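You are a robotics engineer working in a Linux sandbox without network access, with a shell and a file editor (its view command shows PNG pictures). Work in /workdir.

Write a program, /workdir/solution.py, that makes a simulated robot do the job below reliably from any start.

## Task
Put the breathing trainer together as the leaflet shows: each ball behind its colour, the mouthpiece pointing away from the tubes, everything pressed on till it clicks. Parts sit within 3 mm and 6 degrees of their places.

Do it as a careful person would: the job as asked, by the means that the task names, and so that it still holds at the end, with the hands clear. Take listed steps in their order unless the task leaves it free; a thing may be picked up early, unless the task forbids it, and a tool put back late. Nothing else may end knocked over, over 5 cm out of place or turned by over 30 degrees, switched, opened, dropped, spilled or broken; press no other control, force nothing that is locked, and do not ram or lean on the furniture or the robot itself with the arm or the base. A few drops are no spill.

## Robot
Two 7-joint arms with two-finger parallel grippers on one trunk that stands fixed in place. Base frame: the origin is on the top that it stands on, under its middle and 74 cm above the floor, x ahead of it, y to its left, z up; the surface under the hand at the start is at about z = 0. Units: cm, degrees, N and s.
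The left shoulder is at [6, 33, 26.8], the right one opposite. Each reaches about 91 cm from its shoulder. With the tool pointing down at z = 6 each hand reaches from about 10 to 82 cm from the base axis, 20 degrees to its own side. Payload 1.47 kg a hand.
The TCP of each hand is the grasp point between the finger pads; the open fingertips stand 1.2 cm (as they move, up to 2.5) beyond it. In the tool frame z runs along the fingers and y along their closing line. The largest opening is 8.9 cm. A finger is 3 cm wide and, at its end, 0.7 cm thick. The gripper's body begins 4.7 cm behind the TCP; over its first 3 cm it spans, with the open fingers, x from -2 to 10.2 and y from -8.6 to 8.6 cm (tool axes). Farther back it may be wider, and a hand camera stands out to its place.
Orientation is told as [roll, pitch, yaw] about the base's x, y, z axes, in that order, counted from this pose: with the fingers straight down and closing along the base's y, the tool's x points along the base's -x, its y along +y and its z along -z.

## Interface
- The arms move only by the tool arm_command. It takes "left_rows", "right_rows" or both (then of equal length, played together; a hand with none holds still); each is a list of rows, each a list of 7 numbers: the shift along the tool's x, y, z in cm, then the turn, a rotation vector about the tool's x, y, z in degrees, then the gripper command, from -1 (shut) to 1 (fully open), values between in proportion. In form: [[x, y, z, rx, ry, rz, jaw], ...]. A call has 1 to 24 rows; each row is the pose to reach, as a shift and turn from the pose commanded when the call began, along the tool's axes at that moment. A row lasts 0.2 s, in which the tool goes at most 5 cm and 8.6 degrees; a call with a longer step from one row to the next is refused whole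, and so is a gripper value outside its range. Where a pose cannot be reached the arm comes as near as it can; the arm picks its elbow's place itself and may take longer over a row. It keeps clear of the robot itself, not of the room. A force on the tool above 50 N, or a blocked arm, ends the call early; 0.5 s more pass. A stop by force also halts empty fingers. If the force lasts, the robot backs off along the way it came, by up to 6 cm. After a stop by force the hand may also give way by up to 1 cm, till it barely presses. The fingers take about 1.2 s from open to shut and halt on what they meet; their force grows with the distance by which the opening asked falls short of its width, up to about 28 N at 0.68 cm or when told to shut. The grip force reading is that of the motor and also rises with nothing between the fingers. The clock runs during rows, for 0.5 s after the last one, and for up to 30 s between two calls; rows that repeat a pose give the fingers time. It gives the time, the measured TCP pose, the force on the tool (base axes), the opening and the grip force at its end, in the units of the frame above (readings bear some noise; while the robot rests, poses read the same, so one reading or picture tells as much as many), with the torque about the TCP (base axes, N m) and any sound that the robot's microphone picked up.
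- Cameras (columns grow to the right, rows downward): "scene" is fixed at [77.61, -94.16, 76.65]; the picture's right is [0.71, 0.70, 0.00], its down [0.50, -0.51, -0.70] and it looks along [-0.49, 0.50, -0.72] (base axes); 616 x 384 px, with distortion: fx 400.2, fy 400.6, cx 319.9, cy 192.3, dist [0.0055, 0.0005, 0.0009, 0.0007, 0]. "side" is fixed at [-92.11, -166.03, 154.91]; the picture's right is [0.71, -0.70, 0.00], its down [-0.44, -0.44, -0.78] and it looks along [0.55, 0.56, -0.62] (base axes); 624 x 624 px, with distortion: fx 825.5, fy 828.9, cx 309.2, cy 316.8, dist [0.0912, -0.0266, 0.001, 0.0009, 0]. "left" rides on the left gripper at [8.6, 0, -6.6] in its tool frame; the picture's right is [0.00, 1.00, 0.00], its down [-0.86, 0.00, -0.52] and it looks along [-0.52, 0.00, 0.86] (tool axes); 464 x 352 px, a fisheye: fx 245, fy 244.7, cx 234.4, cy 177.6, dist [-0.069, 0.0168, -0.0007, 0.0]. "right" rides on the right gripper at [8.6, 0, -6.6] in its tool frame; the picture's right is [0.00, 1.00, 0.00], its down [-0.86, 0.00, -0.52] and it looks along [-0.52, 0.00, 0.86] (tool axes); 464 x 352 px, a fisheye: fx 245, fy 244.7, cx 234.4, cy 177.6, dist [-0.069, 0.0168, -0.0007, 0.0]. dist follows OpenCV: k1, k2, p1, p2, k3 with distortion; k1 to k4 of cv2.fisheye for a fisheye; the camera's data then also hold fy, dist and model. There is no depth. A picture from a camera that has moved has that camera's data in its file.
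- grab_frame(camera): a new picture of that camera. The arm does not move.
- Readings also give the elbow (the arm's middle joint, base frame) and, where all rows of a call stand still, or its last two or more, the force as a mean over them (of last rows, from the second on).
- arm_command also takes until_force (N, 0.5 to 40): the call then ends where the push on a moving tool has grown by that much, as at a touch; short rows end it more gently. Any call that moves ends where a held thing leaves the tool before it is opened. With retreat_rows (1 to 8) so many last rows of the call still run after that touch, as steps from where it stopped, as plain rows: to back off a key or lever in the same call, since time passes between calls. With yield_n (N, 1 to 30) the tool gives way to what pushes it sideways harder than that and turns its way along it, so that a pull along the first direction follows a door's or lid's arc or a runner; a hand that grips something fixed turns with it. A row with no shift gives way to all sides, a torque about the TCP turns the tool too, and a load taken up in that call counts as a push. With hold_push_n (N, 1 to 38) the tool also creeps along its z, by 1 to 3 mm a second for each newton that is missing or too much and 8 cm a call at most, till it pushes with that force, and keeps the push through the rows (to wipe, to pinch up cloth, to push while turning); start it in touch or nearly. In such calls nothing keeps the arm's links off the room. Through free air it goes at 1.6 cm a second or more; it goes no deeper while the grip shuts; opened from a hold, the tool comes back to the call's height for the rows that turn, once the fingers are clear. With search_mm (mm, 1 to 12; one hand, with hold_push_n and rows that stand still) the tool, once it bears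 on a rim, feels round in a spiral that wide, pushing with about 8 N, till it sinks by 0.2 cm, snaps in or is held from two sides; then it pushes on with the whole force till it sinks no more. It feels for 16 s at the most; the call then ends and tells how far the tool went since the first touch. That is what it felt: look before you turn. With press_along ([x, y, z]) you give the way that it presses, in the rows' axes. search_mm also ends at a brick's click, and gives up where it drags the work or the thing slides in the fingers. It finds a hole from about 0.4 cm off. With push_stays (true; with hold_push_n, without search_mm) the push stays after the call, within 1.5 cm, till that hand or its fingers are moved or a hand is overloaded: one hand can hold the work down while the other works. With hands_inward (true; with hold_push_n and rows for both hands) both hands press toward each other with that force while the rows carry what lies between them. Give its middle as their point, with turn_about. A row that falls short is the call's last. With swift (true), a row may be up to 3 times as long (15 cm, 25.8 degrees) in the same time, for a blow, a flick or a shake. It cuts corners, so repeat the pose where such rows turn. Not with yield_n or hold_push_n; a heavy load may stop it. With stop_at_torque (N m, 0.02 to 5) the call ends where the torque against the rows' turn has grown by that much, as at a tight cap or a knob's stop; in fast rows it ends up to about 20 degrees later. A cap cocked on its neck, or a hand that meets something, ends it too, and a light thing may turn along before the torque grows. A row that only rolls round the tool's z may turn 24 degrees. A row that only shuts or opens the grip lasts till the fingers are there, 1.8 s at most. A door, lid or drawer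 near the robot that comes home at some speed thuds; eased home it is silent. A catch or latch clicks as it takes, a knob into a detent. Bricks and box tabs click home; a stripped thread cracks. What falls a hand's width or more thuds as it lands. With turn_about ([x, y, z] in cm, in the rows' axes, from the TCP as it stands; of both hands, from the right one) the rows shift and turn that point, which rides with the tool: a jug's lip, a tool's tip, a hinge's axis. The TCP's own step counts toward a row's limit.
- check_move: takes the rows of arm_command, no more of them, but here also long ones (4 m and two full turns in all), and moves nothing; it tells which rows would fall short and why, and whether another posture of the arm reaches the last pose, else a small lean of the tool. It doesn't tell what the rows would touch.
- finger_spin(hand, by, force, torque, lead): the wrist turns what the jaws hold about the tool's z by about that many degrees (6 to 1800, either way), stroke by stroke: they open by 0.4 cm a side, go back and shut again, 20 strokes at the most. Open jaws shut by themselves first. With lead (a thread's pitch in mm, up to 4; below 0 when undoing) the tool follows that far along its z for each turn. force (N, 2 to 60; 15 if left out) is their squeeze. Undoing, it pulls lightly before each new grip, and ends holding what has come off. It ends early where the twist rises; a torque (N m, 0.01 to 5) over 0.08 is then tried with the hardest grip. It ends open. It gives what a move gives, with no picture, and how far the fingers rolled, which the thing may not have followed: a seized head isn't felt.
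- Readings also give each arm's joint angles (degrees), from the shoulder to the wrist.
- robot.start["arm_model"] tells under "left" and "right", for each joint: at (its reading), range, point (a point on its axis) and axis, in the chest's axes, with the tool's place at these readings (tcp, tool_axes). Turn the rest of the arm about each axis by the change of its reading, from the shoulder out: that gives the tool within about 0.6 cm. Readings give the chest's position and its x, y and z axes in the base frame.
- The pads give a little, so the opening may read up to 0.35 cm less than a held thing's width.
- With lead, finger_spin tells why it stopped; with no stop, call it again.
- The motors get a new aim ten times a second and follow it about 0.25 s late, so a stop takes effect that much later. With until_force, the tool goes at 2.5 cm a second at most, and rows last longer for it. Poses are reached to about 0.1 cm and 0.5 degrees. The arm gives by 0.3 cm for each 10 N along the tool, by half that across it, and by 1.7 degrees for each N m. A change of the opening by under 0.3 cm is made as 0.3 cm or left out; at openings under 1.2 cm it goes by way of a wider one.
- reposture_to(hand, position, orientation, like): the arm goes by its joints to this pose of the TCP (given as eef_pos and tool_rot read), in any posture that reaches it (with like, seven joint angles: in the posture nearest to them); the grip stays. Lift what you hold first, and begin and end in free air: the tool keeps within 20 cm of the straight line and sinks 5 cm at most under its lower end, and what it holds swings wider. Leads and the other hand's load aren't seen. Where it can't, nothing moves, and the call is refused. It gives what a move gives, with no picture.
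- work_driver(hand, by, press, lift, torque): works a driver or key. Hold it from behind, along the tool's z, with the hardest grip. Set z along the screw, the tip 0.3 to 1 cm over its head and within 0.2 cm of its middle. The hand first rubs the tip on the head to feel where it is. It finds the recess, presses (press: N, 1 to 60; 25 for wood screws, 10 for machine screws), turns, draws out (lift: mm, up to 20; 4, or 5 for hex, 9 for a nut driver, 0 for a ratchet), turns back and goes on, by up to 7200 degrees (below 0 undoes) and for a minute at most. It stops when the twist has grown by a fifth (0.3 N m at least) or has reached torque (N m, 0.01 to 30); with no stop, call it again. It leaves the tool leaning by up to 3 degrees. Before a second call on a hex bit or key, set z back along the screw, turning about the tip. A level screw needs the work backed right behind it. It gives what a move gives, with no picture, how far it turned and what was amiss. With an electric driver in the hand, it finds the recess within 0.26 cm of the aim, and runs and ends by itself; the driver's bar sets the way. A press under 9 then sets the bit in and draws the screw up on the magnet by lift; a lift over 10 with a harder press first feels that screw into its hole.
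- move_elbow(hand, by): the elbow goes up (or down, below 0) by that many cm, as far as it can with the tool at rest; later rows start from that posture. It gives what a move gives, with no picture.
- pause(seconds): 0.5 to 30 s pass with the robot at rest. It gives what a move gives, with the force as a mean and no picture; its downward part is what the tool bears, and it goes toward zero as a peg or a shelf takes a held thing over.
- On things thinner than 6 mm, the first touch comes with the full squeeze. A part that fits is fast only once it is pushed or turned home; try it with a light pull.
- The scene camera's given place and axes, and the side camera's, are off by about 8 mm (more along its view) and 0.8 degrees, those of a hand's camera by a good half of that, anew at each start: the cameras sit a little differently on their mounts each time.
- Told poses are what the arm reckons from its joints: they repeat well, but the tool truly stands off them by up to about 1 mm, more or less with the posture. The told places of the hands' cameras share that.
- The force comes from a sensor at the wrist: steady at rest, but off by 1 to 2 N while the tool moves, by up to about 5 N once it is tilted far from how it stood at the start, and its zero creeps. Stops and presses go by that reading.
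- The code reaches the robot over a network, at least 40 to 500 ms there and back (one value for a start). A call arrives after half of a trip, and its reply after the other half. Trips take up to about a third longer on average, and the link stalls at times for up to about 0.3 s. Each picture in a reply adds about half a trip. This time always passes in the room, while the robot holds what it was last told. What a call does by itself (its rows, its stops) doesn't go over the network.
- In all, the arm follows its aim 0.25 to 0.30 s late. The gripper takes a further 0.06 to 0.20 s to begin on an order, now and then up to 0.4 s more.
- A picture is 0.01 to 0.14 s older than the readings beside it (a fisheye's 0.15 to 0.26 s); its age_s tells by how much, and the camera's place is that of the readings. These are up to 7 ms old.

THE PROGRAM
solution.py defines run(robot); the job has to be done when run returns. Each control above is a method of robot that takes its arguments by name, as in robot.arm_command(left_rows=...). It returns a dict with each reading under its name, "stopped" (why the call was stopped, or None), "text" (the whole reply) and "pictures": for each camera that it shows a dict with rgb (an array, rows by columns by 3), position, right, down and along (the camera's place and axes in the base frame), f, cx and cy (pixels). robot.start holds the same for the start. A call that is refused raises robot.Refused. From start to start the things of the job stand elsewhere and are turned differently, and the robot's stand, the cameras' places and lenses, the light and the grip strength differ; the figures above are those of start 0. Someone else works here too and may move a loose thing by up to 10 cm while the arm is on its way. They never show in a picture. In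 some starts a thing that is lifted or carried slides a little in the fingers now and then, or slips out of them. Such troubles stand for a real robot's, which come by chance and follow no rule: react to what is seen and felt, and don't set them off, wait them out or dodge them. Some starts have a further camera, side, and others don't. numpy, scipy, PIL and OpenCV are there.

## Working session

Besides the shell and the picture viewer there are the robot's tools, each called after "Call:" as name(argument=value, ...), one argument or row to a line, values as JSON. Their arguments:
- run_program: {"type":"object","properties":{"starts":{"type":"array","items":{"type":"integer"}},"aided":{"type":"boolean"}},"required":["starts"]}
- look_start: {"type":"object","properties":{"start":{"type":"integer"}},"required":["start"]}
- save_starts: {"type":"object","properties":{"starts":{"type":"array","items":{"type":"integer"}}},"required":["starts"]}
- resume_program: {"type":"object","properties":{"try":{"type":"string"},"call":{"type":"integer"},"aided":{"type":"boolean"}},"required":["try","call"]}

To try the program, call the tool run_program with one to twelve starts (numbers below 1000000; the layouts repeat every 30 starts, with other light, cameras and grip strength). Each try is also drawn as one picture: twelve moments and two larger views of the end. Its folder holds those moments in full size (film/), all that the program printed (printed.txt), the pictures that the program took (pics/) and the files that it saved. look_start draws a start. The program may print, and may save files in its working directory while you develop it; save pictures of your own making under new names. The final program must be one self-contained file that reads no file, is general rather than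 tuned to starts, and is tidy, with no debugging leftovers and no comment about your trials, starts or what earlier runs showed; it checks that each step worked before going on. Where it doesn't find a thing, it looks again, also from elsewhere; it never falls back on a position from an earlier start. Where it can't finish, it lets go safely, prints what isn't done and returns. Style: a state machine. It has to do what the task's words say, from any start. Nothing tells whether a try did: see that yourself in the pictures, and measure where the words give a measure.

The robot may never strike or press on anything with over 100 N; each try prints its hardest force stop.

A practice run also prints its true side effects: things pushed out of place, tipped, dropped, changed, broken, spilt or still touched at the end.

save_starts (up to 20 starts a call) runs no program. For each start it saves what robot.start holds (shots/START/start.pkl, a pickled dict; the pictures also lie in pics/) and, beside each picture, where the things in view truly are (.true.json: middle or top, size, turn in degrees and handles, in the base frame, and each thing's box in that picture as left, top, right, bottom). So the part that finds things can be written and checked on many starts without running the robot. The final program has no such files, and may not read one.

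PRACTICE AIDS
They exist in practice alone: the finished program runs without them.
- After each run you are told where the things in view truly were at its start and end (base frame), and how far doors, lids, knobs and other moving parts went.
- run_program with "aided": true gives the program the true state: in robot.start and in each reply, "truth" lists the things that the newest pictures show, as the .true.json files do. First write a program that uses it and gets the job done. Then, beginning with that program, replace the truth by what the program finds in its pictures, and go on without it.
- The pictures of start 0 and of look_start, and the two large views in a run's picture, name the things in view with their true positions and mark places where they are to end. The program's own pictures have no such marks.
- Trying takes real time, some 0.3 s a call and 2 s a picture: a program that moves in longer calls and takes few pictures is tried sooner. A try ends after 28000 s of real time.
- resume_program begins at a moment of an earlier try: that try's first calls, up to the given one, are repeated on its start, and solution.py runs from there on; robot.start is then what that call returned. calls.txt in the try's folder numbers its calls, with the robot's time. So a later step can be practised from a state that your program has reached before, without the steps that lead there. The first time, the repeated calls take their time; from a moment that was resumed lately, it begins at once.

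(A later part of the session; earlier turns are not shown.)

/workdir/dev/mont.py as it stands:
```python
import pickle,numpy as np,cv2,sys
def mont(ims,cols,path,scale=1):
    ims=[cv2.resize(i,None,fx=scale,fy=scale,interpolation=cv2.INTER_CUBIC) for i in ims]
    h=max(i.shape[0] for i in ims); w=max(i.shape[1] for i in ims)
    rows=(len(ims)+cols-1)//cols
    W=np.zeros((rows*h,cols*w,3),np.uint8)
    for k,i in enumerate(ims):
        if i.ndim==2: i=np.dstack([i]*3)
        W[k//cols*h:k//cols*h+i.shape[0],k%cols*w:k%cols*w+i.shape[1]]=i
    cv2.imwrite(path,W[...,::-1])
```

```bash
cd /workdir; cat src/h_job.py; cat dev/hook_log.py dev/build.py
```

```text
# ---------------------------------------------------------------- the job

SURVEY_SPOTS = ((26, -74), (33, -56), (24, -38), (33, -20), (24, -2), (30, 12))
MOST_SETBACKS = 8


class State(Enum):
    PREPARE = auto()
    SURVEY = auto()
    STUDY_BASE = auto()
    CHOOSE = auto()
    FIND = auto()
    PICK = auto()
    CARRY = auto()
    SEAT = auto()
    SET_DOWN = auto()
    CHECK = auto()
    RECOVER = auto()
    INSPECT = auto()
    GIVE_UP = auto()
    DONE = auto()


def outward(point):
    """The heading at which the camera stands beyond a point, seen from the arm's foot."""
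    return bearing(np.subtract(point[:2], SHOULDER[:2]))


def around(point, reach):
    return point[:2] - reach, point[:2] + reach


def dot_colours(base, views):
    """The colours of the base's three dots, in the order of the sockets."""
    dots = apply(base.pose, [(*dot, PLATE_TOP) for dot in DOTS])
    strength = {colour: sum(read(view.channel(colour), view.pixels(dots)).clip(0) for view in views)
                for colour in COLOURS}
    return max(permutations(COLOURS), key=lambda order: sum(strength[colour][i] for i, colour in enumerate(order)))


def measure_hold(kind, grip, hold, view):
    """How a part sits in the fingers now; it may have slid since it was last seen."""
    pivot = pose(apply(view.tool @ hold, grip.point), view.tool[:3, :3])
    freedom = (0.3, 0.03, 0.3, *np.multiply((1, 4, 0 if kind.form else 2), kind.form != "ball"))
    fits = [fit_shape(kind.shape, view.tool @ hold, [view], freedom, spans=(6, 3, 2), pivot=pivot)]
    if fits[0].score < kind.least_score + 0.1:
        for x, z, tip in product((0, -0.6, 0.6), (0, -0.6, 0.6, 1.2), (0,) if kind.form == "ball" else (0, -12, 12)):
            guess = pivot @ pose((x, 0, z), rot_y(tip)) @ inv(pivot) @ view.tool @ hold
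            fit = fit_shape(kind.shape, guess, [view], freedom, spans=(10, 5, 2), pivot=pivot)
            fits.append(fit._replace(score=fit.score - 0.1))
    best = max(fits, key=lambda fit: fit.score)
    return inv(view.tool) @ best.pose if believable(kind, best) else hold


class Job:
    """The state machine. Each state is a method that returns the next state."""

    def __init__(self, robot):
        self.robot, self.arm, self.lens, self.scene = robot, Arm(robot), Lens(robot.start), Scene()
        self.survey_views = []
        self.steps = []
        self.plan = None
        self.hold = None
        self.place = None
        self.sought = None
        self.setbacks = 0
        self.failed_picks = []
        self.failed_presses = 0

    def run(self):
        state = State.PREPARE
        while state is not State.DONE:
            try:
                state = getattr(self, state.name.lower())()
            except (Trouble, self.robot.Refused) as trouble:
                print(f"{state.name.lower()}: {trouble}")
                self.setbacks += 1
                state = State.RECOVER if self.setbacks <= MOST_SETBACKS else State.GIVE_UP

    # ---- helpers

    @property
    def step(self):
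        return self.steps[len(self.scene.seated)]

    @property
    def base(self):
        return self.scene.of_kind(BASE)[0]

    def wanted(self, kind):
        """How many things of a kind should be lying about."""
        left = sum(step.kind is kind for step in self.steps[len(self.scene.seated):])
        held = self.hold is not None and self.plan.thing.kind is kind
        return (1 if kind is BASE or kind is TRAY else left) - held

    def hand(self):
        gap = round(self.arm.gap, 1)
        return hand_balls(gap) if self.hold is None else laden(gap, self.plan.route.kind, self.hold)

    def way_obstacles(self):
        low = self.hold is not None and carry_height(self.plan.route.kind) < TALLEST
        return Obstacles(self.scene.solids()) if low else self.scene.overhead()

    def swing_to(self, joints):
        travel(self.arm, joints, self.hand(), self.way_obstacles())

    def rise(self):
        """Goes straight up till the hand and its load are over everything."""
        height = TALLEST if self.hold is None else carry_height(self.plan.route.kind)
        rise = max(rise_for(self.arm.tool, self.hand(), height),
                   rise_for(self.arm.tool, hand_balls(round(self.arm.gap, 1)), TALLEST))
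        if rise > 0.3:
            self.arm.reach(shifted(self.arm.tool, UP * rise), within=1.0)

    def look(self):
        """Takes a picture, and with it measures how a held part sits."""
        view = View(self.arm.picture(), self.lens, self.arm.gap)
        if self.hold is not None:
            self.hold = measure_hold(self.plan.route.kind, self.plan.route.grip, self.hold, view)
            view.blockers += bodies_at(view.tool @ self.hold, self.plan.route.kind.shape)
        return view

    def look_at(self, point, headings, distance, slant):
        """The views of a point from those of the headings that the arm can get to."""
        views = []
        for heading in headings:
            joints = view_posture(point, heading, distance, slant, self.hand(), self.way_obstacles())
            if joints is not None:
                self.swing_to(joints)
                views.append(self.look())
        return views

    def look_over_table(self):
        spots = SURVEY_SPOTS if self.arm.tool[1, 3] < SHOULDER[1] else SURVEY_SPOTS[::-1]
        return [view for spot in spots for view in self.look_at(np.r_[spot, 0], [outward(spot) / 2], 42, 0)]

    def searches(self, place):
        """Ever wider looks for something last seen at a place, as (views, area) pairs."""
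        place = place * (1, 1, 0)
        yield self.look_at(place + 4 * UP, outward(place) + np.array([-50, 50]), 27, 22), around(place, 16)
        yield self.look_over_table(), TABLE_AREA
        cells = self.scene.grid.points()[10::22, 10::22][ndimage.maximum_filter(self.scene.bare, 9)[10::22, 10::22]]
        for cell in sorted(cells, key=lambda cell: norm(cell - place)):
            yield self.look_at(cell + 4 * UP, [outward(cell)], 25, 15), around(cell, 13)

    def miss(self, thing):
        """Forgets a thing that is not where it was, and has it looked for."""
        self.scene.loose.remove(thing)
        self.scene.last_seen[thing.kind.name] = thing.centre
        raise Trouble(f"the {thing.kind.name} is not where it was")

    def follow(self, thing, views):
        """Measures a thing anew; the last of the views must show it."""
        if not self.scene.track(thing, views):
            self.miss(thing)

    def aim(self):
        """The tool pose that brings the held part to its place."""
        return (self.base.pose if self.plan.to_seat else np.eye(4)) @ self.place @ inv(self.hold)

    def let_go(self):
        self.arm.ease_off()
        self.hold = None
        self.arm.open_to(self.plan.route.grip.width + RELEASE)
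        self.rise()

    # ---- states

    def prepare(self):
        self.arm.rise_and_park_left()
        return State.SURVEY

    def survey(self):
        views = self.survey_views = self.look_over_table()
        self.lens.cast = colour_cast(views)
        self.scene.map_table(views)
        self.scene.update(views, TABLE_AREA, [(BASE, 1)])
        return State.CHOOSE

    def study_base(self):
        """Looks at the base from all round, to learn the dots' colours and how the camera sits."""
        base, views = self.base, []
        for heading, distance, slant in ((-170, 24, 20), (-90, 24, 20), (0, 24, 20), (-90, 38, 0)):
            views += self.look_at(base.centre, [bearing(base.pose[:3, 0]) + heading], distance, slant)
            if not believable(BASE, fit_shape(BASE.shape, base.pose, views[-1:], ON_TABLE, spans=(12, 8, 4, 2))):
                self.miss(base)
        self.lens.offset = np.eye(4)
        fit = fit_shape(BASE.shape, shifted(base.pose, -UP * base.pose[2, 3]), views, (1, 1, 0, 0, 0, 10),
                        spans=(12, 8, 4, 3, 2), calibrate=True)
        if fit.score < BASE.least_score + 0.1:
            self.miss(base)
        base.pose = fit.pose
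        self.steps = leaflet_steps(dot_colours(base, views))
        kinds = [TRAY, COVER, FILTER, MOUTHPIECE, *BALLS.values()]
        self.scene.update(self.survey_views, TABLE_AREA, [(kind, 1) for kind in kinds])
        return State.CHOOSE

    def choose(self):
        if not self.scene.of_kind(BASE):
            self.sought = BASE
            return State.FIND
        if not self.steps:
            return State.STUDY_BASE
        if self.hold is not None:
            return State.CARRY
        if len(self.scene.seated) == len(self.steps):
            return State.INSPECT
        things = self.scene.of_kind(self.step.kind)
        if not things:
            self.sought = self.step.kind
            return State.FIND
        for thing in sorted(things, key=lambda thing: apart(thing.pose, self.base.pose)):
            self.plan = plan_next(self.scene, thing, self.steps, self.failed_picks)
            if self.plan:
                return State.PICK
        self.miss(things[0])

    def find(self):
        kinds = [BASE, TRAY, COVER, FILTER, MOUTHPIECE, *BALLS.values(), TUBE] if self.steps else [BASE]
        trays = self.scene.of_kind(TRAY)
        place = self.scene.last_seen.get(self.sought.name, trays[0].centre if trays else np.r_[SURVEY_SPOTS[2], 0])
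        for views, area in self.searches(place):
            self.scene.update(views, area, [(kind, self.wanted(kind)) for kind in kinds])
            if self.scene.of_kind(self.sought):
                return State.CHOOSE
        self.setbacks += MOST_SETBACKS // 2
        raise Trouble(f"the {self.sought.name} is nowhere to be seen")

    def pick(self):
        thing, route = self.plan.thing, self.plan.route
        hold = inv(route.pick.tool) @ route.pick.part
        self.arm.open_to(route.grip.width + OPENING)
        self.swing_to(route.pick.hover)
        views = [self.look()]
        self.follow(thing, views)
        if apart(thing.pose @ inv(hold), route.pick.tool) > 0.8:
            raise Trouble(f"the {thing.kind.name} has shifted")
        top = skin(put(thing.pose, route.kind.solids))[:, 2].max()
        tool = thing.pose @ inv(hold)
        self.arm.reach(shifted(tool, UP * rise_for(tool, self.hand(), top - 0.5)), TOUCH)
        self.follow(thing, views + [self.look()])
        self.failed_picks.append(route.pick.tool)
        self.arm.land(thing.pose @ inv(hold))
        self.arm.close_on(route.grip.width)
        self.failed_picks.pop()
        hold = inv(self.arm.tool) @ thing.pose
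        self.hold = shifted(hold, apply(hold, route.grip.point) * (0, -1, 0))
        self.scene.loose.remove(thing)
        self.rise()
        return State.CARRY

    def carry(self):
        self.look()
        route, obstacles = self.plan.route, Obstacles(self.scene.solids())
        goal = self.base.pose @ self.step.release if self.plan.to_seat else route.place.part
        visit = plan_place(route.kind, route.grip, self.hold, goal, obstacles)
        if not visit:
            self.plan = self.plan._replace(to_seat=False)
            goals = free_poses(self.scene, route.kind, self.arm.tool[:3, 3])[:96] + [route.pick.part]
            visit = next(filter(None, (plan_place(route.kind, route.grip, self.hold, goal, obstacles)
                                       for goal in goals)), None)
            if not visit:
                raise Trouble(f"there is no place to put the {route.kind.name}")
        self.place = inv(self.base.pose) @ visit.part if self.plan.to_seat else visit.part
        self.swing_to(visit.hover)
        return State.SEAT if self.plan.to_seat else State.SET_DOWN

    def seat(self):
        kind, hovering = self.step.kind, self.aim()
        views = [self.look()]
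        self.follow(self.base, views)
        if norm(step_between(hovering, self.aim()) * (1, 1, 1, 0.15, 0.15, 0.15)) > 1.2:
            raise Trouble(f"the base or the {kind.name} has shifted")
        self.arm.reach(shifted(self.aim(), UP * (kind.entry + 1.2)), TOUCH)
        self.follow(self.base, views + [self.look()])
        if not kind.force:
            self.arm.land(self.aim())
        else:
            self.arm.reach(shifted(self.aim(), UP * (kind.entry + 0.4)), TOUCH, within=0.1)
            if not self.arm.press(kind.entry + 0.4, kind.force + 5 + 4 * self.failed_presses, self.failed_presses > 0):
                self.failed_presses += 1
                raise Trouble(f"the {kind.name} did not click home")
        self.let_go()
        return State.CHECK

    def set_down(self):
        thing = self.plan.thing
        self.look()
        self.arm.reach(shifted(self.aim(), UP), TOUCH)
        self.look()
        self.arm.reach(shifted(self.aim(), UP * 0.4), TOUCH, within=0.15)
        self.arm.touch_down(1.2)
        thing.pose = self.place
        self.scene.add(thing)
        self.let_go()
        return State.CHOOSE

    def check(self):
        step = self.step
        seat = self.base.pose @ step.seat
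        views = self.look_at(apply(seat, step.kind.shape[0].centre), [bearing(self.base.pose[:3, 0]) - 90], 22, 35)
        self.scene.seated.append(step)
        self.follow(self.base, views)
        self.scene.misfit(step, views)
        self.setbacks, self.failed_picks, self.failed_presses = 0, [], 0
        return State.CHOOSE

    def recover(self):
        if self.hold is not None and not self.arm.held_width:
            self.scene.last_seen[self.plan.thing.kind.name] = apply(self.arm.tool, self.hold[:3, 3])
            self.hold = None
        if self.hold is None and self.arm.jaw == -1:
            self.arm.open_to(max(self.arm.gap, self.plan.route.grip.width) + RELEASE)
        self.rise()
        return State.CHOOSE if self.survey_views else State.PREPARE

    def inspect(self):
        views = self.look_at(self.base.centre + 5 * UP, bearing(self.base.pose[:3, 0]) + np.array([-130, -50]), 24, 35)
        self.follow(self.base, views)
        for step in self.steps:
            self.scene.misfit(step, views)
        print("The breathing trainer is put together.")
        return State.DONE

    def give_up(self):
        print("Not done:", ", ".join(step.name for step in self.steps[len(self.scene.seated):]) or "everything")
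        return State.DONE


def run(robot):
    Job(robot).run()
import pickle, time, traceback
class Recorder:
    def __init__(s, robot):
        s.r=robot; s.start=robot.start; s.Refused=robot.Refused; s.f=open('calls.pkl','wb'); s.n=0; s.last=robot.start; s.truth=robot.start.get('truth') or []
        pickle.dump(robot.start,s.f)
    def __getattr__(s,name):
        def call(**kw):
            s.n+=1
            try: r=getattr(s.r,name)(**kw)
            except s.Refused as e:
                pickle.dump((name,kw,str(e)),s.f); s.f.flush(); raise
            pickle.dump((name,kw,{k:v for k,v in r.items() if k!='pictures' or name=='grab_frame'}),s.f); s.f.flush()
            s.last=r
            if name=='grab_frame': s.truth=r.get('truth') or []
            return r
        return call
LOG=open('log.txt','w')
def L(*a): print(*a,file=LOG,flush=True)
TN={'base':'trainer base','tray':'peg drainer','tube':'clear tube','cover':'trainer cover','filter':'air filter'}
TC={'base':(0,0,6.85),'tray':(0,0,1),'tube':(0,0,5.75),'cover':(0,0,.9),'filter':(0,0,1.92),'mouthpiece':(0,-1.05,1.55)}
def f2(v): return '['+' '.join('%.2f'%x for x in v)+']'
def terr(kind,F,axes=np.eye(3)):
    c=apply(F,TC.get(kind.name,(0,0,0))); T=[t for t in REC.truth if t['name']==TN.get(kind.name,kind.name)]
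    if not T: return 'at '+f2(c)
    t=min(T,key=lambda t:norm(c-t['centre']))
    return 'err '+f2((c-t['centre'])@axes)+(' dyaw %.1f'%wrap(bearing(F[:3,0])-t['yaw']) if not kind.form and t['tilt']<20 else '')+(' tilt %.1f/%d'%(between(F[:3,2],UP),t['tilt']) if kind.form!='ball' and kind.name!='base' else '')
def wrapf(owner,name,after):
    f=getattr(owner,name) if not isinstance(owner,dict) else owner[name]
    def g(*a,**k):
        r=f(*a,**k); after(r,*a,**k); return r
    if isinstance(owner,dict): owner[name]=g
    else: setattr(owner,name,g)
LASTFIT=[]
wrapf(globals(),'fit_shape',lambda r,*a,**k:LASTFIT.append(r))
def scores(n): 
    s=' '.join('%.2f/%d'%(f.score,f.seen) for f in LASTFIT[-n:]); LASTFIT.clear(); return s
wrapf(Scene,'track',lambda r,s,t,v:L('   track',t.kind.name,r,scores(len(v) > 1 and r and 2 or 1),terr(t.kind,t.pose)))
wrapf(Scene,'spot',lambda r,s,k,v,a:L('   spot',k.name,len(v),'views',f2(sorted([f.score for f in LASTFIT],reverse=True)[:5]),scores(1)and'',[terr(k,t.pose) for t in r[:4]]))
wrapf(Scene,'misfit',lambda r,s,st,v:L('   misfit',st.name,scores(1),f2(r[1]),terr(st.kind,r[0].pose)))
wrapf(Scene,'map_table',lambda r,s,v:L('   leaflet',f2(apply(s.leaflet.frame,(-6,-20,-15.5))),s.leaflet is not UNKNOWN_LEAFLET))
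wrapf(globals(),'measure_hold',lambda r,k,g,h,v:L('   hold',len(LASTFIT),'%.2f'%max(f.score for f in LASTFIT[-37:]),scores(1),'moved',f2(np.r_[apply(r,g.point)-apply(h,g.point),step_between(inv(h),inv(r))[4]*0+np.degrees(Rotation.from_matrix(r[:3,:3]@h[:3,:3].T).as_rotvec())]),'gap',JOB.arm.gap,terr(k,v.tool@r,v.tool[:3,:3])))
_mh=measure_hold
def measure_hold(*a): LASTFIT.clear(); return _mh(*a)
wrapf(globals(),'plan_next',lambda r,*a:L('   plan',r and (r.thing.kind.name,r.to_seat,'lean %d>%d cost %.1f'%(between(r.route.pick.tool[:3,2],-UP),between(r.route.place.tool[:3,2],-UP),r.route.cost),f2(r.route.pick.part[:3,3]),f2(r.route.place.part[:3,3]))))
wrapf(Arm,'press',lambda r,a,*b:L('   press',r,f2(b),'short',f2(a.tool[:3,3]-JOB.aim()[:3,3]),'F',REC.last['right_ft_force'],REC.last['stopped'],a.heard))
wrapf(Arm,'close_on',lambda r,a,w:L('   closed',a.gap,REC.last['right_finger_force'],REC.last['right_ft_force']))
wrapf(Job,'study_base',lambda r,j:L('   lens',f2(step_between(np.eye(4),j.lens.offset)),f2(j.lens.cast),terr(BASE,j.base.pose),[s.name for s in j.steps[3:6]]))
def logged(name):
    f=getattr(Job,name)
    def g(s):
        L(name.upper(),'call',REC.n,'t',REC.last.get('t'),'cpu %.0f'%time.process_time()); LASTFIT.clear()
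        try: return f(s)
        except Exception as e:
            L('   !!',type(e).__name__,e,'| call',REC.n,'tool',f2(s.arm.tool[:3,3]),'gap',s.arm.gap,REC.last.get('stopped'),REC.last.get('right_ft_force'))
            if not isinstance(e,(Trouble,REC.Refused)): L(traceback.format_exc())
            raise
    setattr(Job,name,g)
for st in State:
    if st is not State.DONE: logged(st.name.lower())
def run(robot):
    global REC,JOB
    REC=Recorder(robot); JOB=Job(REC); JOB.run()
import sys,glob
def source(hooks=()):
    s=''.join(open(f).read() for f in sorted(glob.glob('/workdir/src/*.py')))
    for h in hooks: s+='\n'+open(f'/workdir/dev/hook_{h}.py').read()
    return s
if __name__=='__main__':
    out='/workdir/solution.py'
    open(out,'w').write(source(sys.argv[1:]).rstrip()+'\n')
```

```bash
cd /workdir; cat dev/core.py dev/vis.py dev/truthscene.py dev/t_plan.py
```

```text
import sys; sys.path.insert(0,'/workdir/dev')
import build
open('/tmp/core_built.py','w').write(build.source())
exec(compile(build.source(),'/tmp/core_built.py','exec'))
np.set_printoptions(precision=2,suppress=True,linewidth=160)
from core import *
import pickle,glob
from mont import mont
def load(run,calib=True):
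    L=pickle.load(open(f'/workdir/runs/{run}/log.pkl','rb'))
    for e in L:
        if 'tool' not in e: e['tool']=pose(e['p'],e['R'])
    lens=Lens.__new__(Lens); lens.mount=CAMERA.copy(); lens.offset=np.eye(4)
    V=[View(e['pic'],lens,e['gap']) for e in L]
    for v,e in zip(V,L): v.tag=e['tag']; v.truth=e['truth']; v.gap=e['gap']
    px=np.vstack([v.picture['rgb'][v.usable>0][::20] for v in V])+1.
    c=px/px.mean(1,keepdims=True); lens.cast=np.median(c,0)
    for k in range(3): lens.cast=np.median(c[norm(c-lens.cast,axis=1)<.06],0)
    return V,lens
def true(v,name): return [t for t in v.truth if t['name']==name]
def draw(v,items,scale=3,crop=None,blockers=()):
    im=(v.picture['rgb']/v.lens.cast).clip(0,255).astype(np.uint8); im=cv2.resize(im,None,fx=scale,fy=scale,interpolation=cv2.INTER_CUBIC); P=[]
    for shape,F in items:
        for piece in shape:
            if not piece.channel: continue
            pts,px,n=edge_samples(piece,shape,F,v,list(blockers))
            if not len(px): continue
            o=edge_offsets(v,piece,px,n,3); P.append(px)
            for u,d in zip(px,o): cv2.circle(im,tuple(((u+.5)*scale-.5).round().astype(int)),1,(0,255,0) if abs(d)<1 else (255,0,255) if d==d else (255,0,0),-1)
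    if crop and P:
        P=np.vstack(P); c=((P.min(0)+P.max(0))/2*scale).astype(int); x=np.clip(c[0]-crop//2,0,im.shape[1]-crop); y=np.clip(c[1]-crop//2,0,im.shape[0]-crop); im=im[y:y+crop,x:x+crop]
    return im
def yaw(F): return bearing(F[:3,0])
FLAT=(1,1,0,0,0,10)
from scipy.spatial import cKDTree
def outline(piece,F,v):
    a,b,o=piece.edges(apply(inv(F),v.camera[:3,3]))
    if not len(a): return None
    n=np.maximum(2,(norm(b-a,axis=1)/.15).astype(int)); i=np.repeat(np.arange(len(a)),n); t=np.concatenate([(np.arange(k)+.5)/k for k in n])
    P=a[i]+(b-a)[i]*t[:,None]; h,ah,ou=v.pixels(apply(F,[P,P+.01*unit((b-a)[i]),P+.01*o[i]]))
    N=unit((ah-h)[:,::-1]*(1,-1)); N*=np.where(((ou-h)*N).sum(1)<0,-1,1)[:,None]
    return h,N
def tune(fn,p,free,groups,iters=4,spans=(6,4,3,2),sig=.3,bias=False):
    if bias:
        f0=fn; free=list(free)+[len(p)]; p=list(p)+[0.]
        def fn(p):
            S=f0(p[:-1])
            for s in S: s.bias=p[-1]*isinstance(s,Body)
            return S
    """groups: dicts with views,pose,freedom,calib,(pivot),(blockers)"""
    p=np.array(p,float); p0=p.copy()
    for it in range(iters):
        S=fn(p); M=[]; span=spans[min(it,len(spans)-1)]
        for g in groups:
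            m=[]
            for v in g['views']:
                for k,piece in enumerate(S):
                    if not piece.channel: continue
                    pts,px,n=edge_samples(piece,S,g['pose'],v,g.get('blockers',[]))
                    if len(px):
                        o=edge_offsets(v,piece,px,n,span); ok=o==o
                        if ok.any(): m.append((v,k,(px+n*o[:,None])[ok]))
            M.append(m)
        def moved(g,d):
            pv=g.get('pivot',pose(g['pose'][:3,3])); return pv@small_move(d[:6])@inv(pv)@g['pose']
        def res(S,g,m,d):
            lens=g['views'][0].lens; o=lens.offset; lens.offset=o@small_move(d[6:]); F=moved(g,d); r=[]
            for v,k,u in m:
                h,N=outline(S[k],F,v); j=cKDTree(h).query(u)[1]; r.append(((h[j]-u)*N[j]).sum(1)+getattr(S[k],'bias',0))
            lens.offset=o; return np.concatenate(r)
        z=np.zeros(12); nf=len(free); H=np.zeros((nf+12*len(groups),)*2); b=np.zeros(len(H)); R=[]
        SS=[fn(p+.02*np.eye(len(p))[k]*(20 if abs(p[k])>11.9 and k==5 else 1)) for k in free]; sc=np.array([(20 if abs(p[k])>11.9 and k==5 else 1) for k in free])
        for gi,(g,m) in enumerate(zip(groups,M)):
            r=res(S,g,m,z); R.append(r); sp=np.r_[g['freedom'],np.ones(6)*.4*g.get('calib',0)]
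            J=[(res(s,g,m,z)-r)/.02 for s in SS]+[(res(S,g,m,.02*np.eye(12)[k])-r)/.02 if sp[k] else 0*r for k in range(12)]
            J=np.array(J).T; w=1/(1+(4*r/span)**2); ix=np.r_[np.arange(nf),nf+12*gi+np.arange(12)]
            H[np.ix_(ix,ix)]+=J.T*w@J; b[ix]+=J.T*w@r; H[ix[nf:],ix[nf:]]+=1/np.maximum(sp,1e-3)**2
        H[np.arange(nf),np.arange(nf)]+=1/sig**2
        d=-np.linalg.solve(H,b); p[free]+=d[:nf]*sc
        for gi,g in enumerate(groups):
            x=d[nf+12*gi:nf+12*gi+12]; g['pose']=moved(g,x); l=g['views'][0].lens; l.offset=l.offset@small_move(x[6:])
        R=np.concatenate(R)
        if it==iters-1: print(it,len(R),'med|r| %.3f'%np.median(abs(R)),p)
    return p
def calls(run):
    f=open(f'/workdir/runs/{run}/calls.pkl','rb'); C=[]
    while True:
        try: C.append(pickle.load(f))
        except EOFError: return C
def views_of(run):
    """{call number: view}"""
    C=calls(run); lens=Lens(C[0]); txt=open(f'/workdir/runs/{run}/log.txt').read()
    m=re.search(r'lens \[(.*?)\] \[(.*?)\]',txt)
    if m: lens.offset=small_move(np.array(m[1].split(),float)); lens.cast=np.array(m[2].split(),float)
    V={}; gap=8.9
    for n,c in enumerate(C[1:],1):
        if isinstance(c[2],str): continue
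        gap=c[2].get('right_finger_gap',gap)
        if c[0]=='grab_frame':
            v=V[n]=View(c[2]['pictures']['right'],lens,gap); v.truth=c[2].get('truth'); v.gap=gap; v.n=n; v.run=run
    return V
from core import *
import json,glob
def truth_of(s):
    T={}
    for f in glob.glob(f'/workdir/shots/{s}/pics/*.true.json'):
        d=json.load(open(f)); d=d if isinstance(d,list) else d.get('things',d)
        for t in d:
            if 'size' in t: T[(t['name'],round(t['centre'][0]),round(t['centre'][1]))]=t
    return list(T.values())
def true_thing(t):
    n=t['name']; c=np.array(t['centre'],float); y=t.get('yaw',0)
    if n=='trainer base': return Thing(BASE,level(c[0],c[1],c[2]-6.85,y))
    if n=='peg drainer': return Thing(TRAY,level(c[0],c[1],0,y))
    if n=='clear tube': return Thing(TUBE,level(c[0],c[1],c[2]-5.75))
    if 'ball' in n: return Thing(BALLS[n.split()[0]],level(*c))
    if n=='trainer cover': return Thing(COVER,level(c[0],c[1],c[2]-.9,y))
    if n=='air filter': return Thing(FILTER,level(c[0],c[1],c[2]-1.92))
    if n=='mouthpiece':
        if t['tilt']>45: return Thing(MOUTHPIECE,level(c[0],c[1],0,y+171)@MOUTHPIECE.rests[1].pose)
        return Thing(MOUTHPIECE,level(*c,y)@pose((0,1.05,-1.55)))
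def scene_of(s):
    sc=Scene(); T=truth_of(s); sc.leaflet=None
    for t in T:
        th=true_thing(t)
        if th: sc.loose.append(th)
        if t['name']=='leaflet':
            sheet=level(*t['centre'][:2],0,t['yaw']+90)@level(-10.3)@pose(turn=rot_y(LEAFLET_TILT))
            sc.leaflet=put(sheet,[box(12,LEAFLET_WIDTH+42,0,LEAFLET_LENGTH,6,20)])[0]
    return sc
from truthscene import *
import time,sys
from multiprocessing import Pool
def desc(v): 
    z=v.tool[:3,2]; return '%d/%.1f'%(between(z,-UP),v.cost)
def one(s):
    sc=scene_of(s)
    if sc.leaflet is None:
        sheet=level(47,-45,0,0)@pose(turn=rot_y(LEAFLET_TILT)); sc.leaflet=put(sheet,[box(12,LEAFLET_WIDTH+42,0,LEAFLET_LENGTH,6,20)])[0]
    ys=[t.pose[1,3] for t in sc.loose]; g=sc.grid; sc.bare=(g.y>min(ys)-6)&(g.y<max(ys)+8)&(g.x<46)
    base=sc.of_kind(BASE)[0]; out=[]; t0=time.time(); steps=leaflet_steps(COLOURS)
    for st in steps:
        th=sc.of_kind(st.kind)[0]
        for k in range(4):
            P=plan_next(sc,th,steps,())
            if not P: out.append(st.kind.name[:3]+' NONE'); break
            t,r=P.thing,P.route
            if P.to_seat:
                if r.cost>5: out.append(st.kind.name[:3]+' '+desc(r.pick)+'>'+desc(r.place))
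                break
            out.append('move %s (%.0f,%.0f,%.0f)>(%.0f,%.0f,%.0f) '%(r.kind.name[:3],*t.pose[:2,3],bearing(t.pose[:3,1])-90,*r.place.part[:2,3],bearing(r.place.part[:3,0]))+desc(r.pick)+'>'+desc(r.place)); t.pose=r.place.part
        sc.loose.remove(th); sc.seated.append(st)
    return '%d %.0fs '%(s,time.time()-t0)+' | '.join(out)
if __name__=='__main__':
    for l in Pool(2).imap(one,[int(a) for a in sys.argv[1:]] or range(30)): print(l,flush=True)
```

```bash
cd /workdir; cat runs/012_start46/log.txt | cut -c1-200 | head -230
```

```text
PREPARE call 0 t 0.0 cpu 1
SURVEY call 3 t 7.2 cpu 1
   leaflet [45.00 -36.75 0.00] True
   spot base 6 views [0.98 0.26 0.19 0.16 0.11]  ['err [0.51 0.11 -0.05] dyaw -0.4']
CHOOSE call 21 t None cpu 3
STUDY_BASE call 21 t None cpu 3
   spot tray 6 views [0.98 0.95 0.89 0.86 0.77]  ['err [-0.16 0.12 -0.02] dyaw -0.6 tilt 0.0/0', 'err [4.59 40.31 0.77] dyaw -157.4 tilt 0.0/0']
   spot cover 6 views [0.84 0.44 0.33 0.24 0.20]  ['err [-0.10 0.02 0.02] dyaw -0.4 tilt 0.0/0']
   spot filter 6 views [0.46 0.25 0.18 0.14 0.13]  []
   spot mouthpiece 6 views [0.93 0.43 0.38 0.37 0.00]  ['err [-0.23 0.14 -0.03] dyaw 0.2 tilt 0.0/0']
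   spot red ball 6 views [0.79 0.72 0.38 0.35 0.33]  ['err [0.01 0.15 0.13]']
   spot yellow ball 6 views [0.72 0.67 0.26 0.00 0.00]  ['err [-0.14 0.12 0.01]']
   spot green ball 6 views [0.86 0.75 0.46 0.33 0.21]  ['err [-0.02 0.15 0.25]']
   lens [0.14 0.32 0.01 -0.34 0.07 0.02] [0.97 1.02 1.01] err [-0.17 0.05 -0.05] dyaw -0.4 ['red ball', 'yellow ball', 'green ball']
CHOOSE call 33 t None cpu 13
FIND call 33 t None cpu 13
   spot filter 2 views [0.96 0.07 0.05 0.05 0.05]  []
   spot tube 2 views [1.00 1.00 1.00 0.61 0.61]  ['err [-0.08 0.03 0.01] tilt 0.0/0', 'err [-0.10 0.06 0.02] tilt 0.0/0', 'err [-0.19 0.04 -0.00] tilt 0.0/0']
CHOOSE call 39 t None cpu 15
   plan ('tube', True, 'lean 11>11 cost 0.8', '[26.61 -33.36 0.65]', '[24.75 -46.72 1.65]')
PICK call 39 t None cpu 18
   track tube True 0.59/97 err [-0.15 0.03 -0.11] tilt 0.0/0
   track tube True 0.67/176 0.63/274 err [-0.17 0.08 -0.08] tilt 0.0/0
   closed 2.77 27.9 [0.2, -0.5, -0.1]
CARRY call 50 t 93.3 cpu 18
   hold 1 0.62 0.62/147 moved [0.02 0.04 -0.03 -0.76 -0.80 -0.00] gap 2.77 err [-0.28 -0.17 0.09] tilt 1.2/1
SEAT call 53 t 96.9 cpu 18
   hold 1 0.65 0.65/152 moved [0.02 0.02 -0.02 -0.20 -0.08 -0.00] gap 2.77 err [-0.28 0.05 0.03] tilt 0.2/1
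   track base True 0.96/138 err [-0.18 0.01 -0.05] dyaw -0.2
   hold 1 0.66 0.66/152 moved [-0.04 0.01 0.04 0.50 0.01 0.00] gap 2.77 err [-0.35 -0.00 0.10] tilt 0.4/1
   track base True 0.64/204 0.72/342 err [-0.17 -0.00 -0.05] dyaw -0.2
   press True [0.85 22.00 0.00] short [0.08 -0.06 -0.06] F [-0.3, -0.4, 0.1] stopped in row 18 (right hand): the force on the tool changed by as much as was asked; the commanded pose now lies on the r
CHECK call 62 t 114.8 cpu 19
   track base True 0.92/225 err [-0.19 0.02 -0.05] dyaw -0.6
   misfit tube behind the red dot 0.59/134 [0.30 0.28 -0.12 1.03 -1.45 0.00] err [-0.03 0.26 -0.13] tilt 1.8/0
CHOOSE call 65 t None cpu 19
   plan ('tube', True, 'lean 0>0 cost 0.3', '[29.00 -27.84 0.67]', '[28.61 -46.24 1.65]')
PICK call 65 t None cpu 22
   track tube True 0.63/89 err [-0.08 0.13 0.00] tilt 0.0/0
   track tube True 0.64/166 0.60/255 err [-0.07 0.08 0.00] tilt 0.0/0
   closed 2.77 28.1 [0.2, -0.5, 0.0]
CARRY call 76 t 141.4 cpu 22
   hold 1 0.60 0.60/150 moved [0.11 0.06 0.01 -0.40 -0.68 -0.00] gap 2.77 err [-0.16 -0.09 -0.07] tilt 0.8/1
SEAT call 79 t 144.9 cpu 22
   hold 1 0.49 0.49/152 moved [-0.15 0.01 0.14 0.39 -1.26 -0.00] gap 2.77 err [-0.46 -0.15 0.11] tilt 1.4/1
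   track base True 0.86/167 err [-0.15 0.05 -0.05] dyaw -0.5
   hold 1 0.50 0.50/153 moved [0.04 0.01 -0.04 0.65 0.74 0.00] gap 2.77 err [-0.36 -0.23 0.08] tilt 1.0/2
   track base True 0.61/184 0.75/351 err [-0.14 0.05 -0.05] dyaw -0.5
   press False [0.85 22.00 0.00] short [0.33 -0.19 0.56] F [0.2, -0.5, 0.7] stopped in row 15 (right hand): the force on the tool changed by as much as was asked; the commanded pose now lies on the ro
   !! Trouble the tube did not click home | call 86 tool [28.99 -46.31 13.09] gap 2.77 stopped in row 15 (right hand): the force on the tool changed by as much as was asked; the commanded pose now lie
RECOVER call 86 t 159.1 cpu 23
CHOOSE call 87 t 161.3 cpu 23
CARRY call 87 t 161.3 cpu 23
   hold 1 0.45 0.45/155 moved [0.07 0.03 -0.05 0.25 -2.38 -0.00] gap 2.77 err [-0.34 -0.08 0.00] tilt 2.1/1
SEAT call 90 t 164.0 cpu 23
   hold 1 0.47 0.47/155 moved [0.04 0.01 -0.04 -0.31 0.55 -0.00] gap 2.77 err [-0.23 -0.13 0.01] tilt 0.7/2
   track base True 0.83/167 err [-0.13 0.08 -0.05] dyaw -0.6
   hold 37 0.45 0.07/175 moved [-0.15 -0.00 0.12 -0.32 -2.18 0.00] gap 2.77 err [-0.66 -0.03 0.07] tilt 2.4/1
   track base True 0.69/171 0.81/339 err [-0.15 0.04 -0.05] dyaw -0.6
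   press True [0.85 26.00 1.00] short [-0.46 0.14 -0.31] F [-0.9, 0.2, 2.0] stopped in row 2 (right hand): it sank and bears again, or is held from two sides; the commanded pose is now the measured on
CHECK call 99 t 192.9 cpu 24
   track base True 0.90/218 err [-0.18 0.12 -0.05] dyaw 0.0
   misfit tube behind the yellow dot 0.56/136 [-0.02 -0.12 0.05 -0.28 0.17 -0.00] err [-0.15 -0.02 0.05] tilt 0.3/0
CHOOSE call 102 t None cpu 24
   plan ('tube', True, 'lean 0>0 cost 0.4', '[31.42 -22.37 0.66]', '[32.11 -45.37 1.65]')
PICK call 102 t None cpu 28
   track tube True 0.54/89 err [-0.11 0.06 0.06] tilt 0.0/0
   track tube True 0.52/166 0.55/255 err [-0.10 0.04 0.01] tilt 0.0/0
   closed 2.77 27.9 [0.1, -0.1, 0.0]
CARRY call 113 t 221.3 cpu 28
   hold 1 0.62 0.62/153 moved [0.04 0.07 0.02 -0.10 -0.51 0.00] gap 2.77 err [-0.18 -0.09 -0.03] tilt 0.6/0
SEAT call 116 t 225.0 cpu 28
   hold 1 0.53 0.53/154 moved [-0.25 0.01 0.22 -0.21 -2.41 -0.00] gap 2.77 err [-0.67 -0.07 0.16] tilt 2.6/0
   track base True 0.82/167 err [-0.14 0.15 -0.05] dyaw 0.1
   hold 37 0.34 0.10/147 moved [0.00 0.00 0.00 0.00 0.00 0.00] gap 2.77 err [-0.70 -0.10 0.22] tilt 0.1/3
   track base True 0.69/135 0.84/302 err [-0.18 0.13 -0.05] dyaw 0.1
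   press False [0.85 22.00 0.00] short [0.46 -0.08 0.41] F [0.1, -0.1, 0.0] stopped in row 17 (right hand): the force on the tool changed by as much as was asked; the commanded pose now lies on the ro
   !! Trouble the tube did not click home | call 123 tool [32.68 -45.35 13.12] gap 2.77 stopped in row 17 (right hand): the force on the tool changed by as much as was asked; the commanded pose now li
RECOVER call 123 t 240.0 cpu 29
CHOOSE call 124 t 242.2 cpu 29
CARRY call 124 t 242.2 cpu 29
   hold 1 0.64 0.64/154 moved [0.26 0.03 -0.19 0.71 -0.27 0.00] gap 2.77 err [-0.22 -0.05 0.01] tilt 0.5/1
SEAT call 127 t 244.9 cpu 29
   hold 1 0.64 0.64/156 moved [-0.15 0.00 0.13 0.01 -2.07 -0.00] gap 2.77 err [-0.55 -0.14 0.20] tilt 2.2/1
   track base True 0.79/167 err [-0.16 0.16 -0.05] dyaw 0.2
   hold 37 0.31 0.11/145 moved [0.00 0.00 0.00 0.00 0.00 0.00] gap 2.74 err [-0.66 -0.06 0.09] tilt 0.2/3
   track base True 0.66/128 0.82/295 err [-0.18 0.12 -0.05] dyaw 0.1
   press True [0.85 26.00 1.00] short [-0.34 0.03 -0.29] F [-1.9, 1.0, 2.2] stopped in row 2 (right hand): it sank and bears again, or is held from two sides; the commanded pose is now the measured on
CHECK call 136 t 272.7 cpu 30
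   track base True 0.83/219 err [-0.21 0.08 -0.05] dyaw -0.1
   misfit tube behind the green dot 0.53/136 [0.25 -0.04 0.05 0.09 -1.16 -0.00] err [-0.02 0.10 0.05] tilt 1.2/0
CHOOSE call 139 t None cpu 30
   plan ('red ball', True, 'lean 22>0 cost 4.5', '[19.41 -30.05 1.83]', '[24.41 -46.12 14.20]')
PICK call 139 t None cpu 32
   track red ball True 1.00/27 err [-0.03 0.01 0.06]
   track red ball True 1.00/48 1.00/75 err [-0.03 0.03 0.06]
   closed 2.09 28.1 [-0.1, -0.1, -0.1]
CARRY call 150 t 297.6 cpu 32
   hold 1 0.95 0.95/41 moved [-0.03 0.07 0.21 0.00 0.00 -0.00] gap 2.09 err [-0.18 -0.11 0.10]
SEAT call 154 t 303.5 cpu 32
   hold 1 0.84 0.84/43 moved [0.26 0.02 -0.34 -0.00 0.00 -0.00] gap 2.09 err [0.07 0.10 -0.22]
   track base True 0.73/224 err [-0.19 0.03 -0.05] dyaw -0.1
   hold 1 0.81 0.81/43 moved [0.00 0.01 0.01 0.00 0.00 0.00] gap 2.09 err [0.18 0.18 -0.16]
   track base True 0.80/228 0.77/452 err [-0.20 0.03 -0.05] dyaw -0.1
CHECK call 163 t 314.0 cpu 32
   track base True 0.88/231 err [-0.17 0.03 -0.05] dyaw -0.3
   misfit red ball 0.61/23 [0.09 0.04 -0.01 0.00 0.00 -0.00] err [-0.06 0.10 -0.01]
CHOOSE call 166 t None cpu 32
   plan ('yellow ball', True, 'lean 11>0 cost 2.9', '[24.06 -19.08 1.71]', '[28.22 -45.64 14.20]')
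PICK call 166 t None cpu 34
   track yellow ball True 1.00/25 err [-0.04 -0.01 -0.15]
   track yellow ball True 0.98/46 1.00/72 err [-0.04 0.01 -0.03]
   closed 2.09 27.8 [-0.2, 0.1, 0.0]
CARRY call 177 t 340.3 cpu 34
   hold 1 0.80 0.80/40 moved [-0.06 0.06 0.07 0.00 0.00 0.00] gap 2.09 err [-0.11 -0.09 0.07]
SEAT call 180 t 345.9 cpu 35
   hold 13 0.59 0.07/42 moved [0.00 0.00 0.00 0.00 0.00 0.00] gap 2.09 err [-0.01 0.12 0.04]
   track base True 0.84/181 err [-0.20 0.06 -0.05] dyaw -0.2
   hold 13 0.48 0.08/39 moved [0.00 0.00 0.00 0.00 0.00 0.00] gap 2.09 err [-0.08 0.13 0.11]
   track base True 0.84/181 0.86/362 err [-0.21 0.07 -0.05] dyaw -0.2
CHECK call 189 t 356.4 cpu 35
   track base True 0.86/226 err [-0.18 0.04 -0.05] dyaw -0.3
   misfit yellow ball 0.30/23 [-0.01 0.02 0.03 0.00 0.00 -0.00] err [-0.10 0.20 0.03]
CHOOSE call 192 t None cpu 35
   plan ('green ball', True, 'lean 22>0 cost 3.6', '[20.48 -22.95 1.95]', '[31.98 -45.11 14.20]')
PICK call 192 t None cpu 36
   track green ball True 1.00/27 err [0.02 0.04 0.14]
   track green ball True 1.00/48 1.00/75 err [-0.03 0.05 0.04]
   closed 2.09 27.8 [-0.1, -1.0, 1.3]
CARRY call 203 t 382.1 cpu 36
   hold 1 0.81 0.81/42 moved [0.01 0.07 0.03 0.00 0.00 0.00] gap 2.09 err [-0.09 -0.13 0.05]
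SEAT call 207 t 387.4 cpu 37
   hold 13 0.71 0.13/46 moved [0.18 0.03 -0.19 -0.00 -0.00 0.00] gap 2.09 err [0.03 -0.13 -0.17]
   track base True 0.58/145 err [-0.17 0.12 -0.05] dyaw -0.2
   hold 1 0.79 0.79/43 moved [-0.06 0.00 0.07 0.00 -0.00 0.00] gap 2.09 err [-0.05 -0.11 -0.02]
   track base False 0.53/135 err [-0.17 0.12 -0.05] dyaw -0.2
   !! Trouble the base is not where it was | call 212 tool [31.30 -45.32 17.21] gap 2.09 None None
RECOVER call 212 t None cpu 37
CHOOSE call 213 t 393.9 cpu 37
FIND call 213 t 393.9 cpu 37
   hold 1 0.72 0.72/43 moved [0.03 0.01 -0.04 -0.00 0.00 0.00] gap 2.09 err [0.04 0.11 -0.16]
   hold 1 0.86 0.86/43 moved [-0.02 0.00 -0.09 0.00 -0.00 -0.00] gap 2.09 err [0.01 -0.06 -0.09]
   spot base 2 views [0.90 0.25 0.18 0.17 0.15]  ['err [-0.15 0.07 -0.05] dyaw -0.2']
   spot filter 2 views [0.19 0.17 0.12 0.12 0.10]  []
CHOOSE call 219 t None cpu 38
CARRY call 219 t None cpu 38
   hold 1 0.81 0.81/43 moved [-0.01 0.00 0.02 0.00 -0.00 0.00] gap 2.09 err [-0.01 -0.05 -0.06]
SEAT call 222 t 407.2 cpu 39
   hold 1 0.81 0.81/43 moved [0.06 -0.00 -0.06 -0.00 -0.00 0.00] gap 2.09 err [0.09 -0.13 -0.11]
   track base True 0.63/145 err [-0.15 0.12 -0.05] dyaw -0.1
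   hold 1 0.88 0.88/43 moved [-0.05 0.00 0.05 0.00 0.00 -0.00] gap 2.09 err [-0.05 -0.09 -0.08]
   track base False 0.45/136 err [-0.15 0.12 -0.05] dyaw -0.1
   !! Trouble the base is not where it was | call 227 tool [31.31 -45.33 17.10] gap 2.09 None None
RECOVER call 227 t None cpu 39
CHOOSE call 228 t 413.4 cpu 39
FIND call 228 t 413.4 cpu 39
   hold 1 0.72 0.72/43 moved [-0.00 -0.01 0.01 -0.00 0.00 0.00] gap 2.09 err [-0.02 0.15 -0.12]
   hold 1 0.72 0.72/43 moved [-0.04 0.00 0.05 -0.00 0.00 0.00] gap 2.09 err [-0.05 -0.10 -0.08]
   spot base 2 views [0.87 0.24 0.18 0.18 0.15]  ['err [-0.16 0.07 -0.05] dyaw -0.2']
   spot filter 2 views [0.27 0.13 0.10 0.10 0.07]  []
CHOOSE call 234 t None cpu 40
CARRY call 234 t None cpu 40
   hold 1 0.83 0.83/42 moved [0.03 0.01 -0.05 0.00 0.00 -0.00] gap 2.09 err [-0.01 -0.10 -0.13]
SEAT call 237 t 426.8 cpu 40
   hold 1 0.91 0.91/43 moved [0.07 0.00 -0.07 0.00 -0.00 0.00] gap 2.09 err [0.10 -0.12 -0.14]
   track base True 0.59/145 err [-0.14 0.12 -0.05] dyaw -0.2
   hold 1 0.89 0.89/45 moved [0.01 -0.01 -0.03 -0.00 0.00 0.00] gap 2.09 err [0.09 -0.07 -0.25]
   track base False 0.51/135 err [-0.14 0.12 -0.05] dyaw -0.2
   !! Trouble the base is not where it was | call 242 tool [31.26 -45.32 17.09] gap 2.09 None None
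RECOVER call 242 t None cpu 41
CHOOSE call 243 t 432.9 cpu 41
FIND call 243 t 432.9 cpu 41
   hold 13 0.70 0.13/48 moved [-0.05 -0.01 0.08 -0.00 0.00 -0.00] gap 2.09 err [0.03 0.15 -0.04]
   hold 1 0.74 0.74/42 moved [-0.02 0.01 0.01 0.00 0.00 0.00] gap 2.09 err [-0.02 -0.10 -0.14]
   spot base 2 views [0.88 0.25 0.20 0.17 0.17]  ['err [-0.16 0.06 -0.05] dyaw -0.2']
   spot filter 2 views [0.16 0.14 0.13 0.09 0.09]  []
CHOOSE call 249 t None cpu 42
CARRY call 249 t None cpu 42
   hold 1 0.79 0.79/43 moved [-0.01 -0.00 0.01 0.00 0.00 0.00] gap 2.09 err [-0.03 -0.10 -0.13]
SEAT call 252 t 447.3 cpu 42
   hold 1 0.72 0.72/43 moved [0.08 -0.02 -0.10 -0.00 0.00 -0.00] gap 2.09 err [-0.03 -0.05 -0.17]
   track base True 0.84/184 err [-0.18 0.05 -0.05] dyaw 0.0
   hold 1 0.76 0.76/45 moved [-0.01 0.00 -0.00 0.00 0.00 0.00] gap 2.09 err [-0.04 -0.07 -0.18]
   track base True 0.85/182 0.85/366 err [-0.19 0.05 -0.05] dyaw 0.0
CHECK call 261 t 457.6 cpu 43
   track base True 0.83/209 err [-0.18 0.06 -0.05] dyaw -0.1
   misfit green ball 0.13/23 [0.00 0.05 0.08 0.00 0.00 0.00] err [-0.14 0.05 0.08]
CHOOSE call 264 t None cpu 43
   plan ('cover', True, 'lean 0>0 cost 1.0', '[46.00 -68.98 0.02]', '[29.29 -45.46 12.50]')
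PICK call 264 t None cpu 43
   track cover True 1.00/137 err [-0.07 0.01 0.22] dyaw -0.5 tilt 0.0/0
   track cover True 1.00/144 1.00/281 err [-0.09 0.03 0.14] dyaw -0.5 tilt 0.0/0
   closed 4.0 27.1 [0.0, 0.0, 0.4]
CARRY call 275 t 482.4 cpu 43
   hold 1 0.98 0.98/131 moved [0.11 0.09 0.03 0.59 0.02 0.19] gap 4.0 err [-0.13 0.03 -0.13] dyaw -0.7 tilt 0.5/0
SEAT call 278 t 488.4 cpu 43
   hold 1 0.85 0.85/130 moved [-0.01 0.01 0.01 -0.10 -0.09 -0.05] gap 4.0 err [0.15 0.10 -0.04] dyaw -0.2 tilt 0.1/0
   track base True 0.99/68 err [-0.20 0.09 -0.05] dyaw -0.1
   hold 1 0.82 0.82/130 moved [-0.02 0.00 0.01 -0.03 -0.07 0.03] gap 4.0 err [0.11 0.12 -0.07] dyaw -0.2 tilt 0.1/0
   track base True 1.00/70 0.99/138 err [-0.21 0.09 -0.05] dyaw -0.1
   press False [1.65 25.00 0.00] short [0.07 -0.01 0.24] F [-1.4, 0.5, 2.1] stopped in row 22 (right hand): the force on the tool changed by as much as was asked; the commanded pose now lies on the ro
   !! Trouble the cover did not click home | call 285 tool [29.42 -45.55 15.50] gap 4.0 stopped in row 22 (right hand): the force on the tool changed by as much as was asked; the commanded pose now li
RECOVER call 285 t 499.3 cpu 44
CHOOSE call 286 t 500.5 cpu 44
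CARRY call 286 t 500.5 cpu 44
   hold 1 0.82 0.82/130 moved [0.02 0.00 -0.01 -0.21 0.11 -0.02] gap 4.0 err [0.10 0.12 -0.06] dyaw -0.7 tilt 0.4/1
SEAT call 289 t 503.3 cpu 44
   hold 1 0.84 0.84/130 moved [-0.01 0.00 0.01 -0.13 0.03 -0.00] gap 4.0 err [0.09 0.11 -0.05] dyaw -0.2 tilt 0.2/0
   track base True 1.00/68 err [-0.20 0.10 -0.05] dyaw 0.1
   hold 1 0.79 0.79/131 moved [0.00 -0.00 -0.00 -0.05 -0.07 0.03] gap 4.0 err [0.13 0.10 -0.04] dyaw -0.7 tilt 0.2/0
   track base True 1.00/70 1.00/138 err [-0.20 0.10 -0.05] dyaw 0.1
   press True [1.65 29.00 1.00] short [-0.47 -0.12 0.14] F [-0.6, 0.7, -0.5] stopped in row 2 (right hand): it sank and bears again, or is held from two sides; the commanded pose is now the measured o
CHECK call 298 t 529.0 cpu 44
   track base True 0.92/169 err [-0.19 0.10 -0.05] dyaw 0.1
   misfit cover 1.00/131 [0.02 -0.03 0.02 -0.71 0.07 -0.39] err [-0.13 0.04 0.02] dyaw -0.3 tilt 0.7/0
CHOOSE call 301 t None cpu 44
FIND call 301 t None cpu 44
   spot filter 2 views [0.99 0.10 0.10 0.10 0.07]  []
   spot filter 6 views [0.95 0.78 0.49 0.21 0.17]  []
   spot filter 1 views [1.00 0.90 0.18 0.12 0.11]  []
   spot filter 1 views [1.00 0.08 0.08 0.06 0.06]  []
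   spot filter 1 views [1.00 1.00 0.53 0.25 0.23]  ['err [-0.24 0.04 -0.10] tilt 0.0/0']
CHOOSE call 334 t None cpu 49
   plan ('filter', True, 'lean 22>22 cost 2.6', '[11.86 -52.36 -0.12]', '[34.50 -49.92 1.55]')
PICK call 334 t None cpu 50
   track filter True 0.89/95 err [-0.12 0.09 -0.02] tilt 0.0/0
   track filter True 0.73/162 0.72/259 err [-0.10 0.06 0.08] tilt 0.0/0
   closed 3.74 28.6 [0.1, -0.3, 0.8]
CARRY call 345 t 600.9 cpu 50
   hold 37 0.39 0.03/139 moved [0.00 0.00 0.00 0.00 0.00 0.00] gap 3.74 err [-0.28 -0.10 0.14] tilt 0.1/1
```

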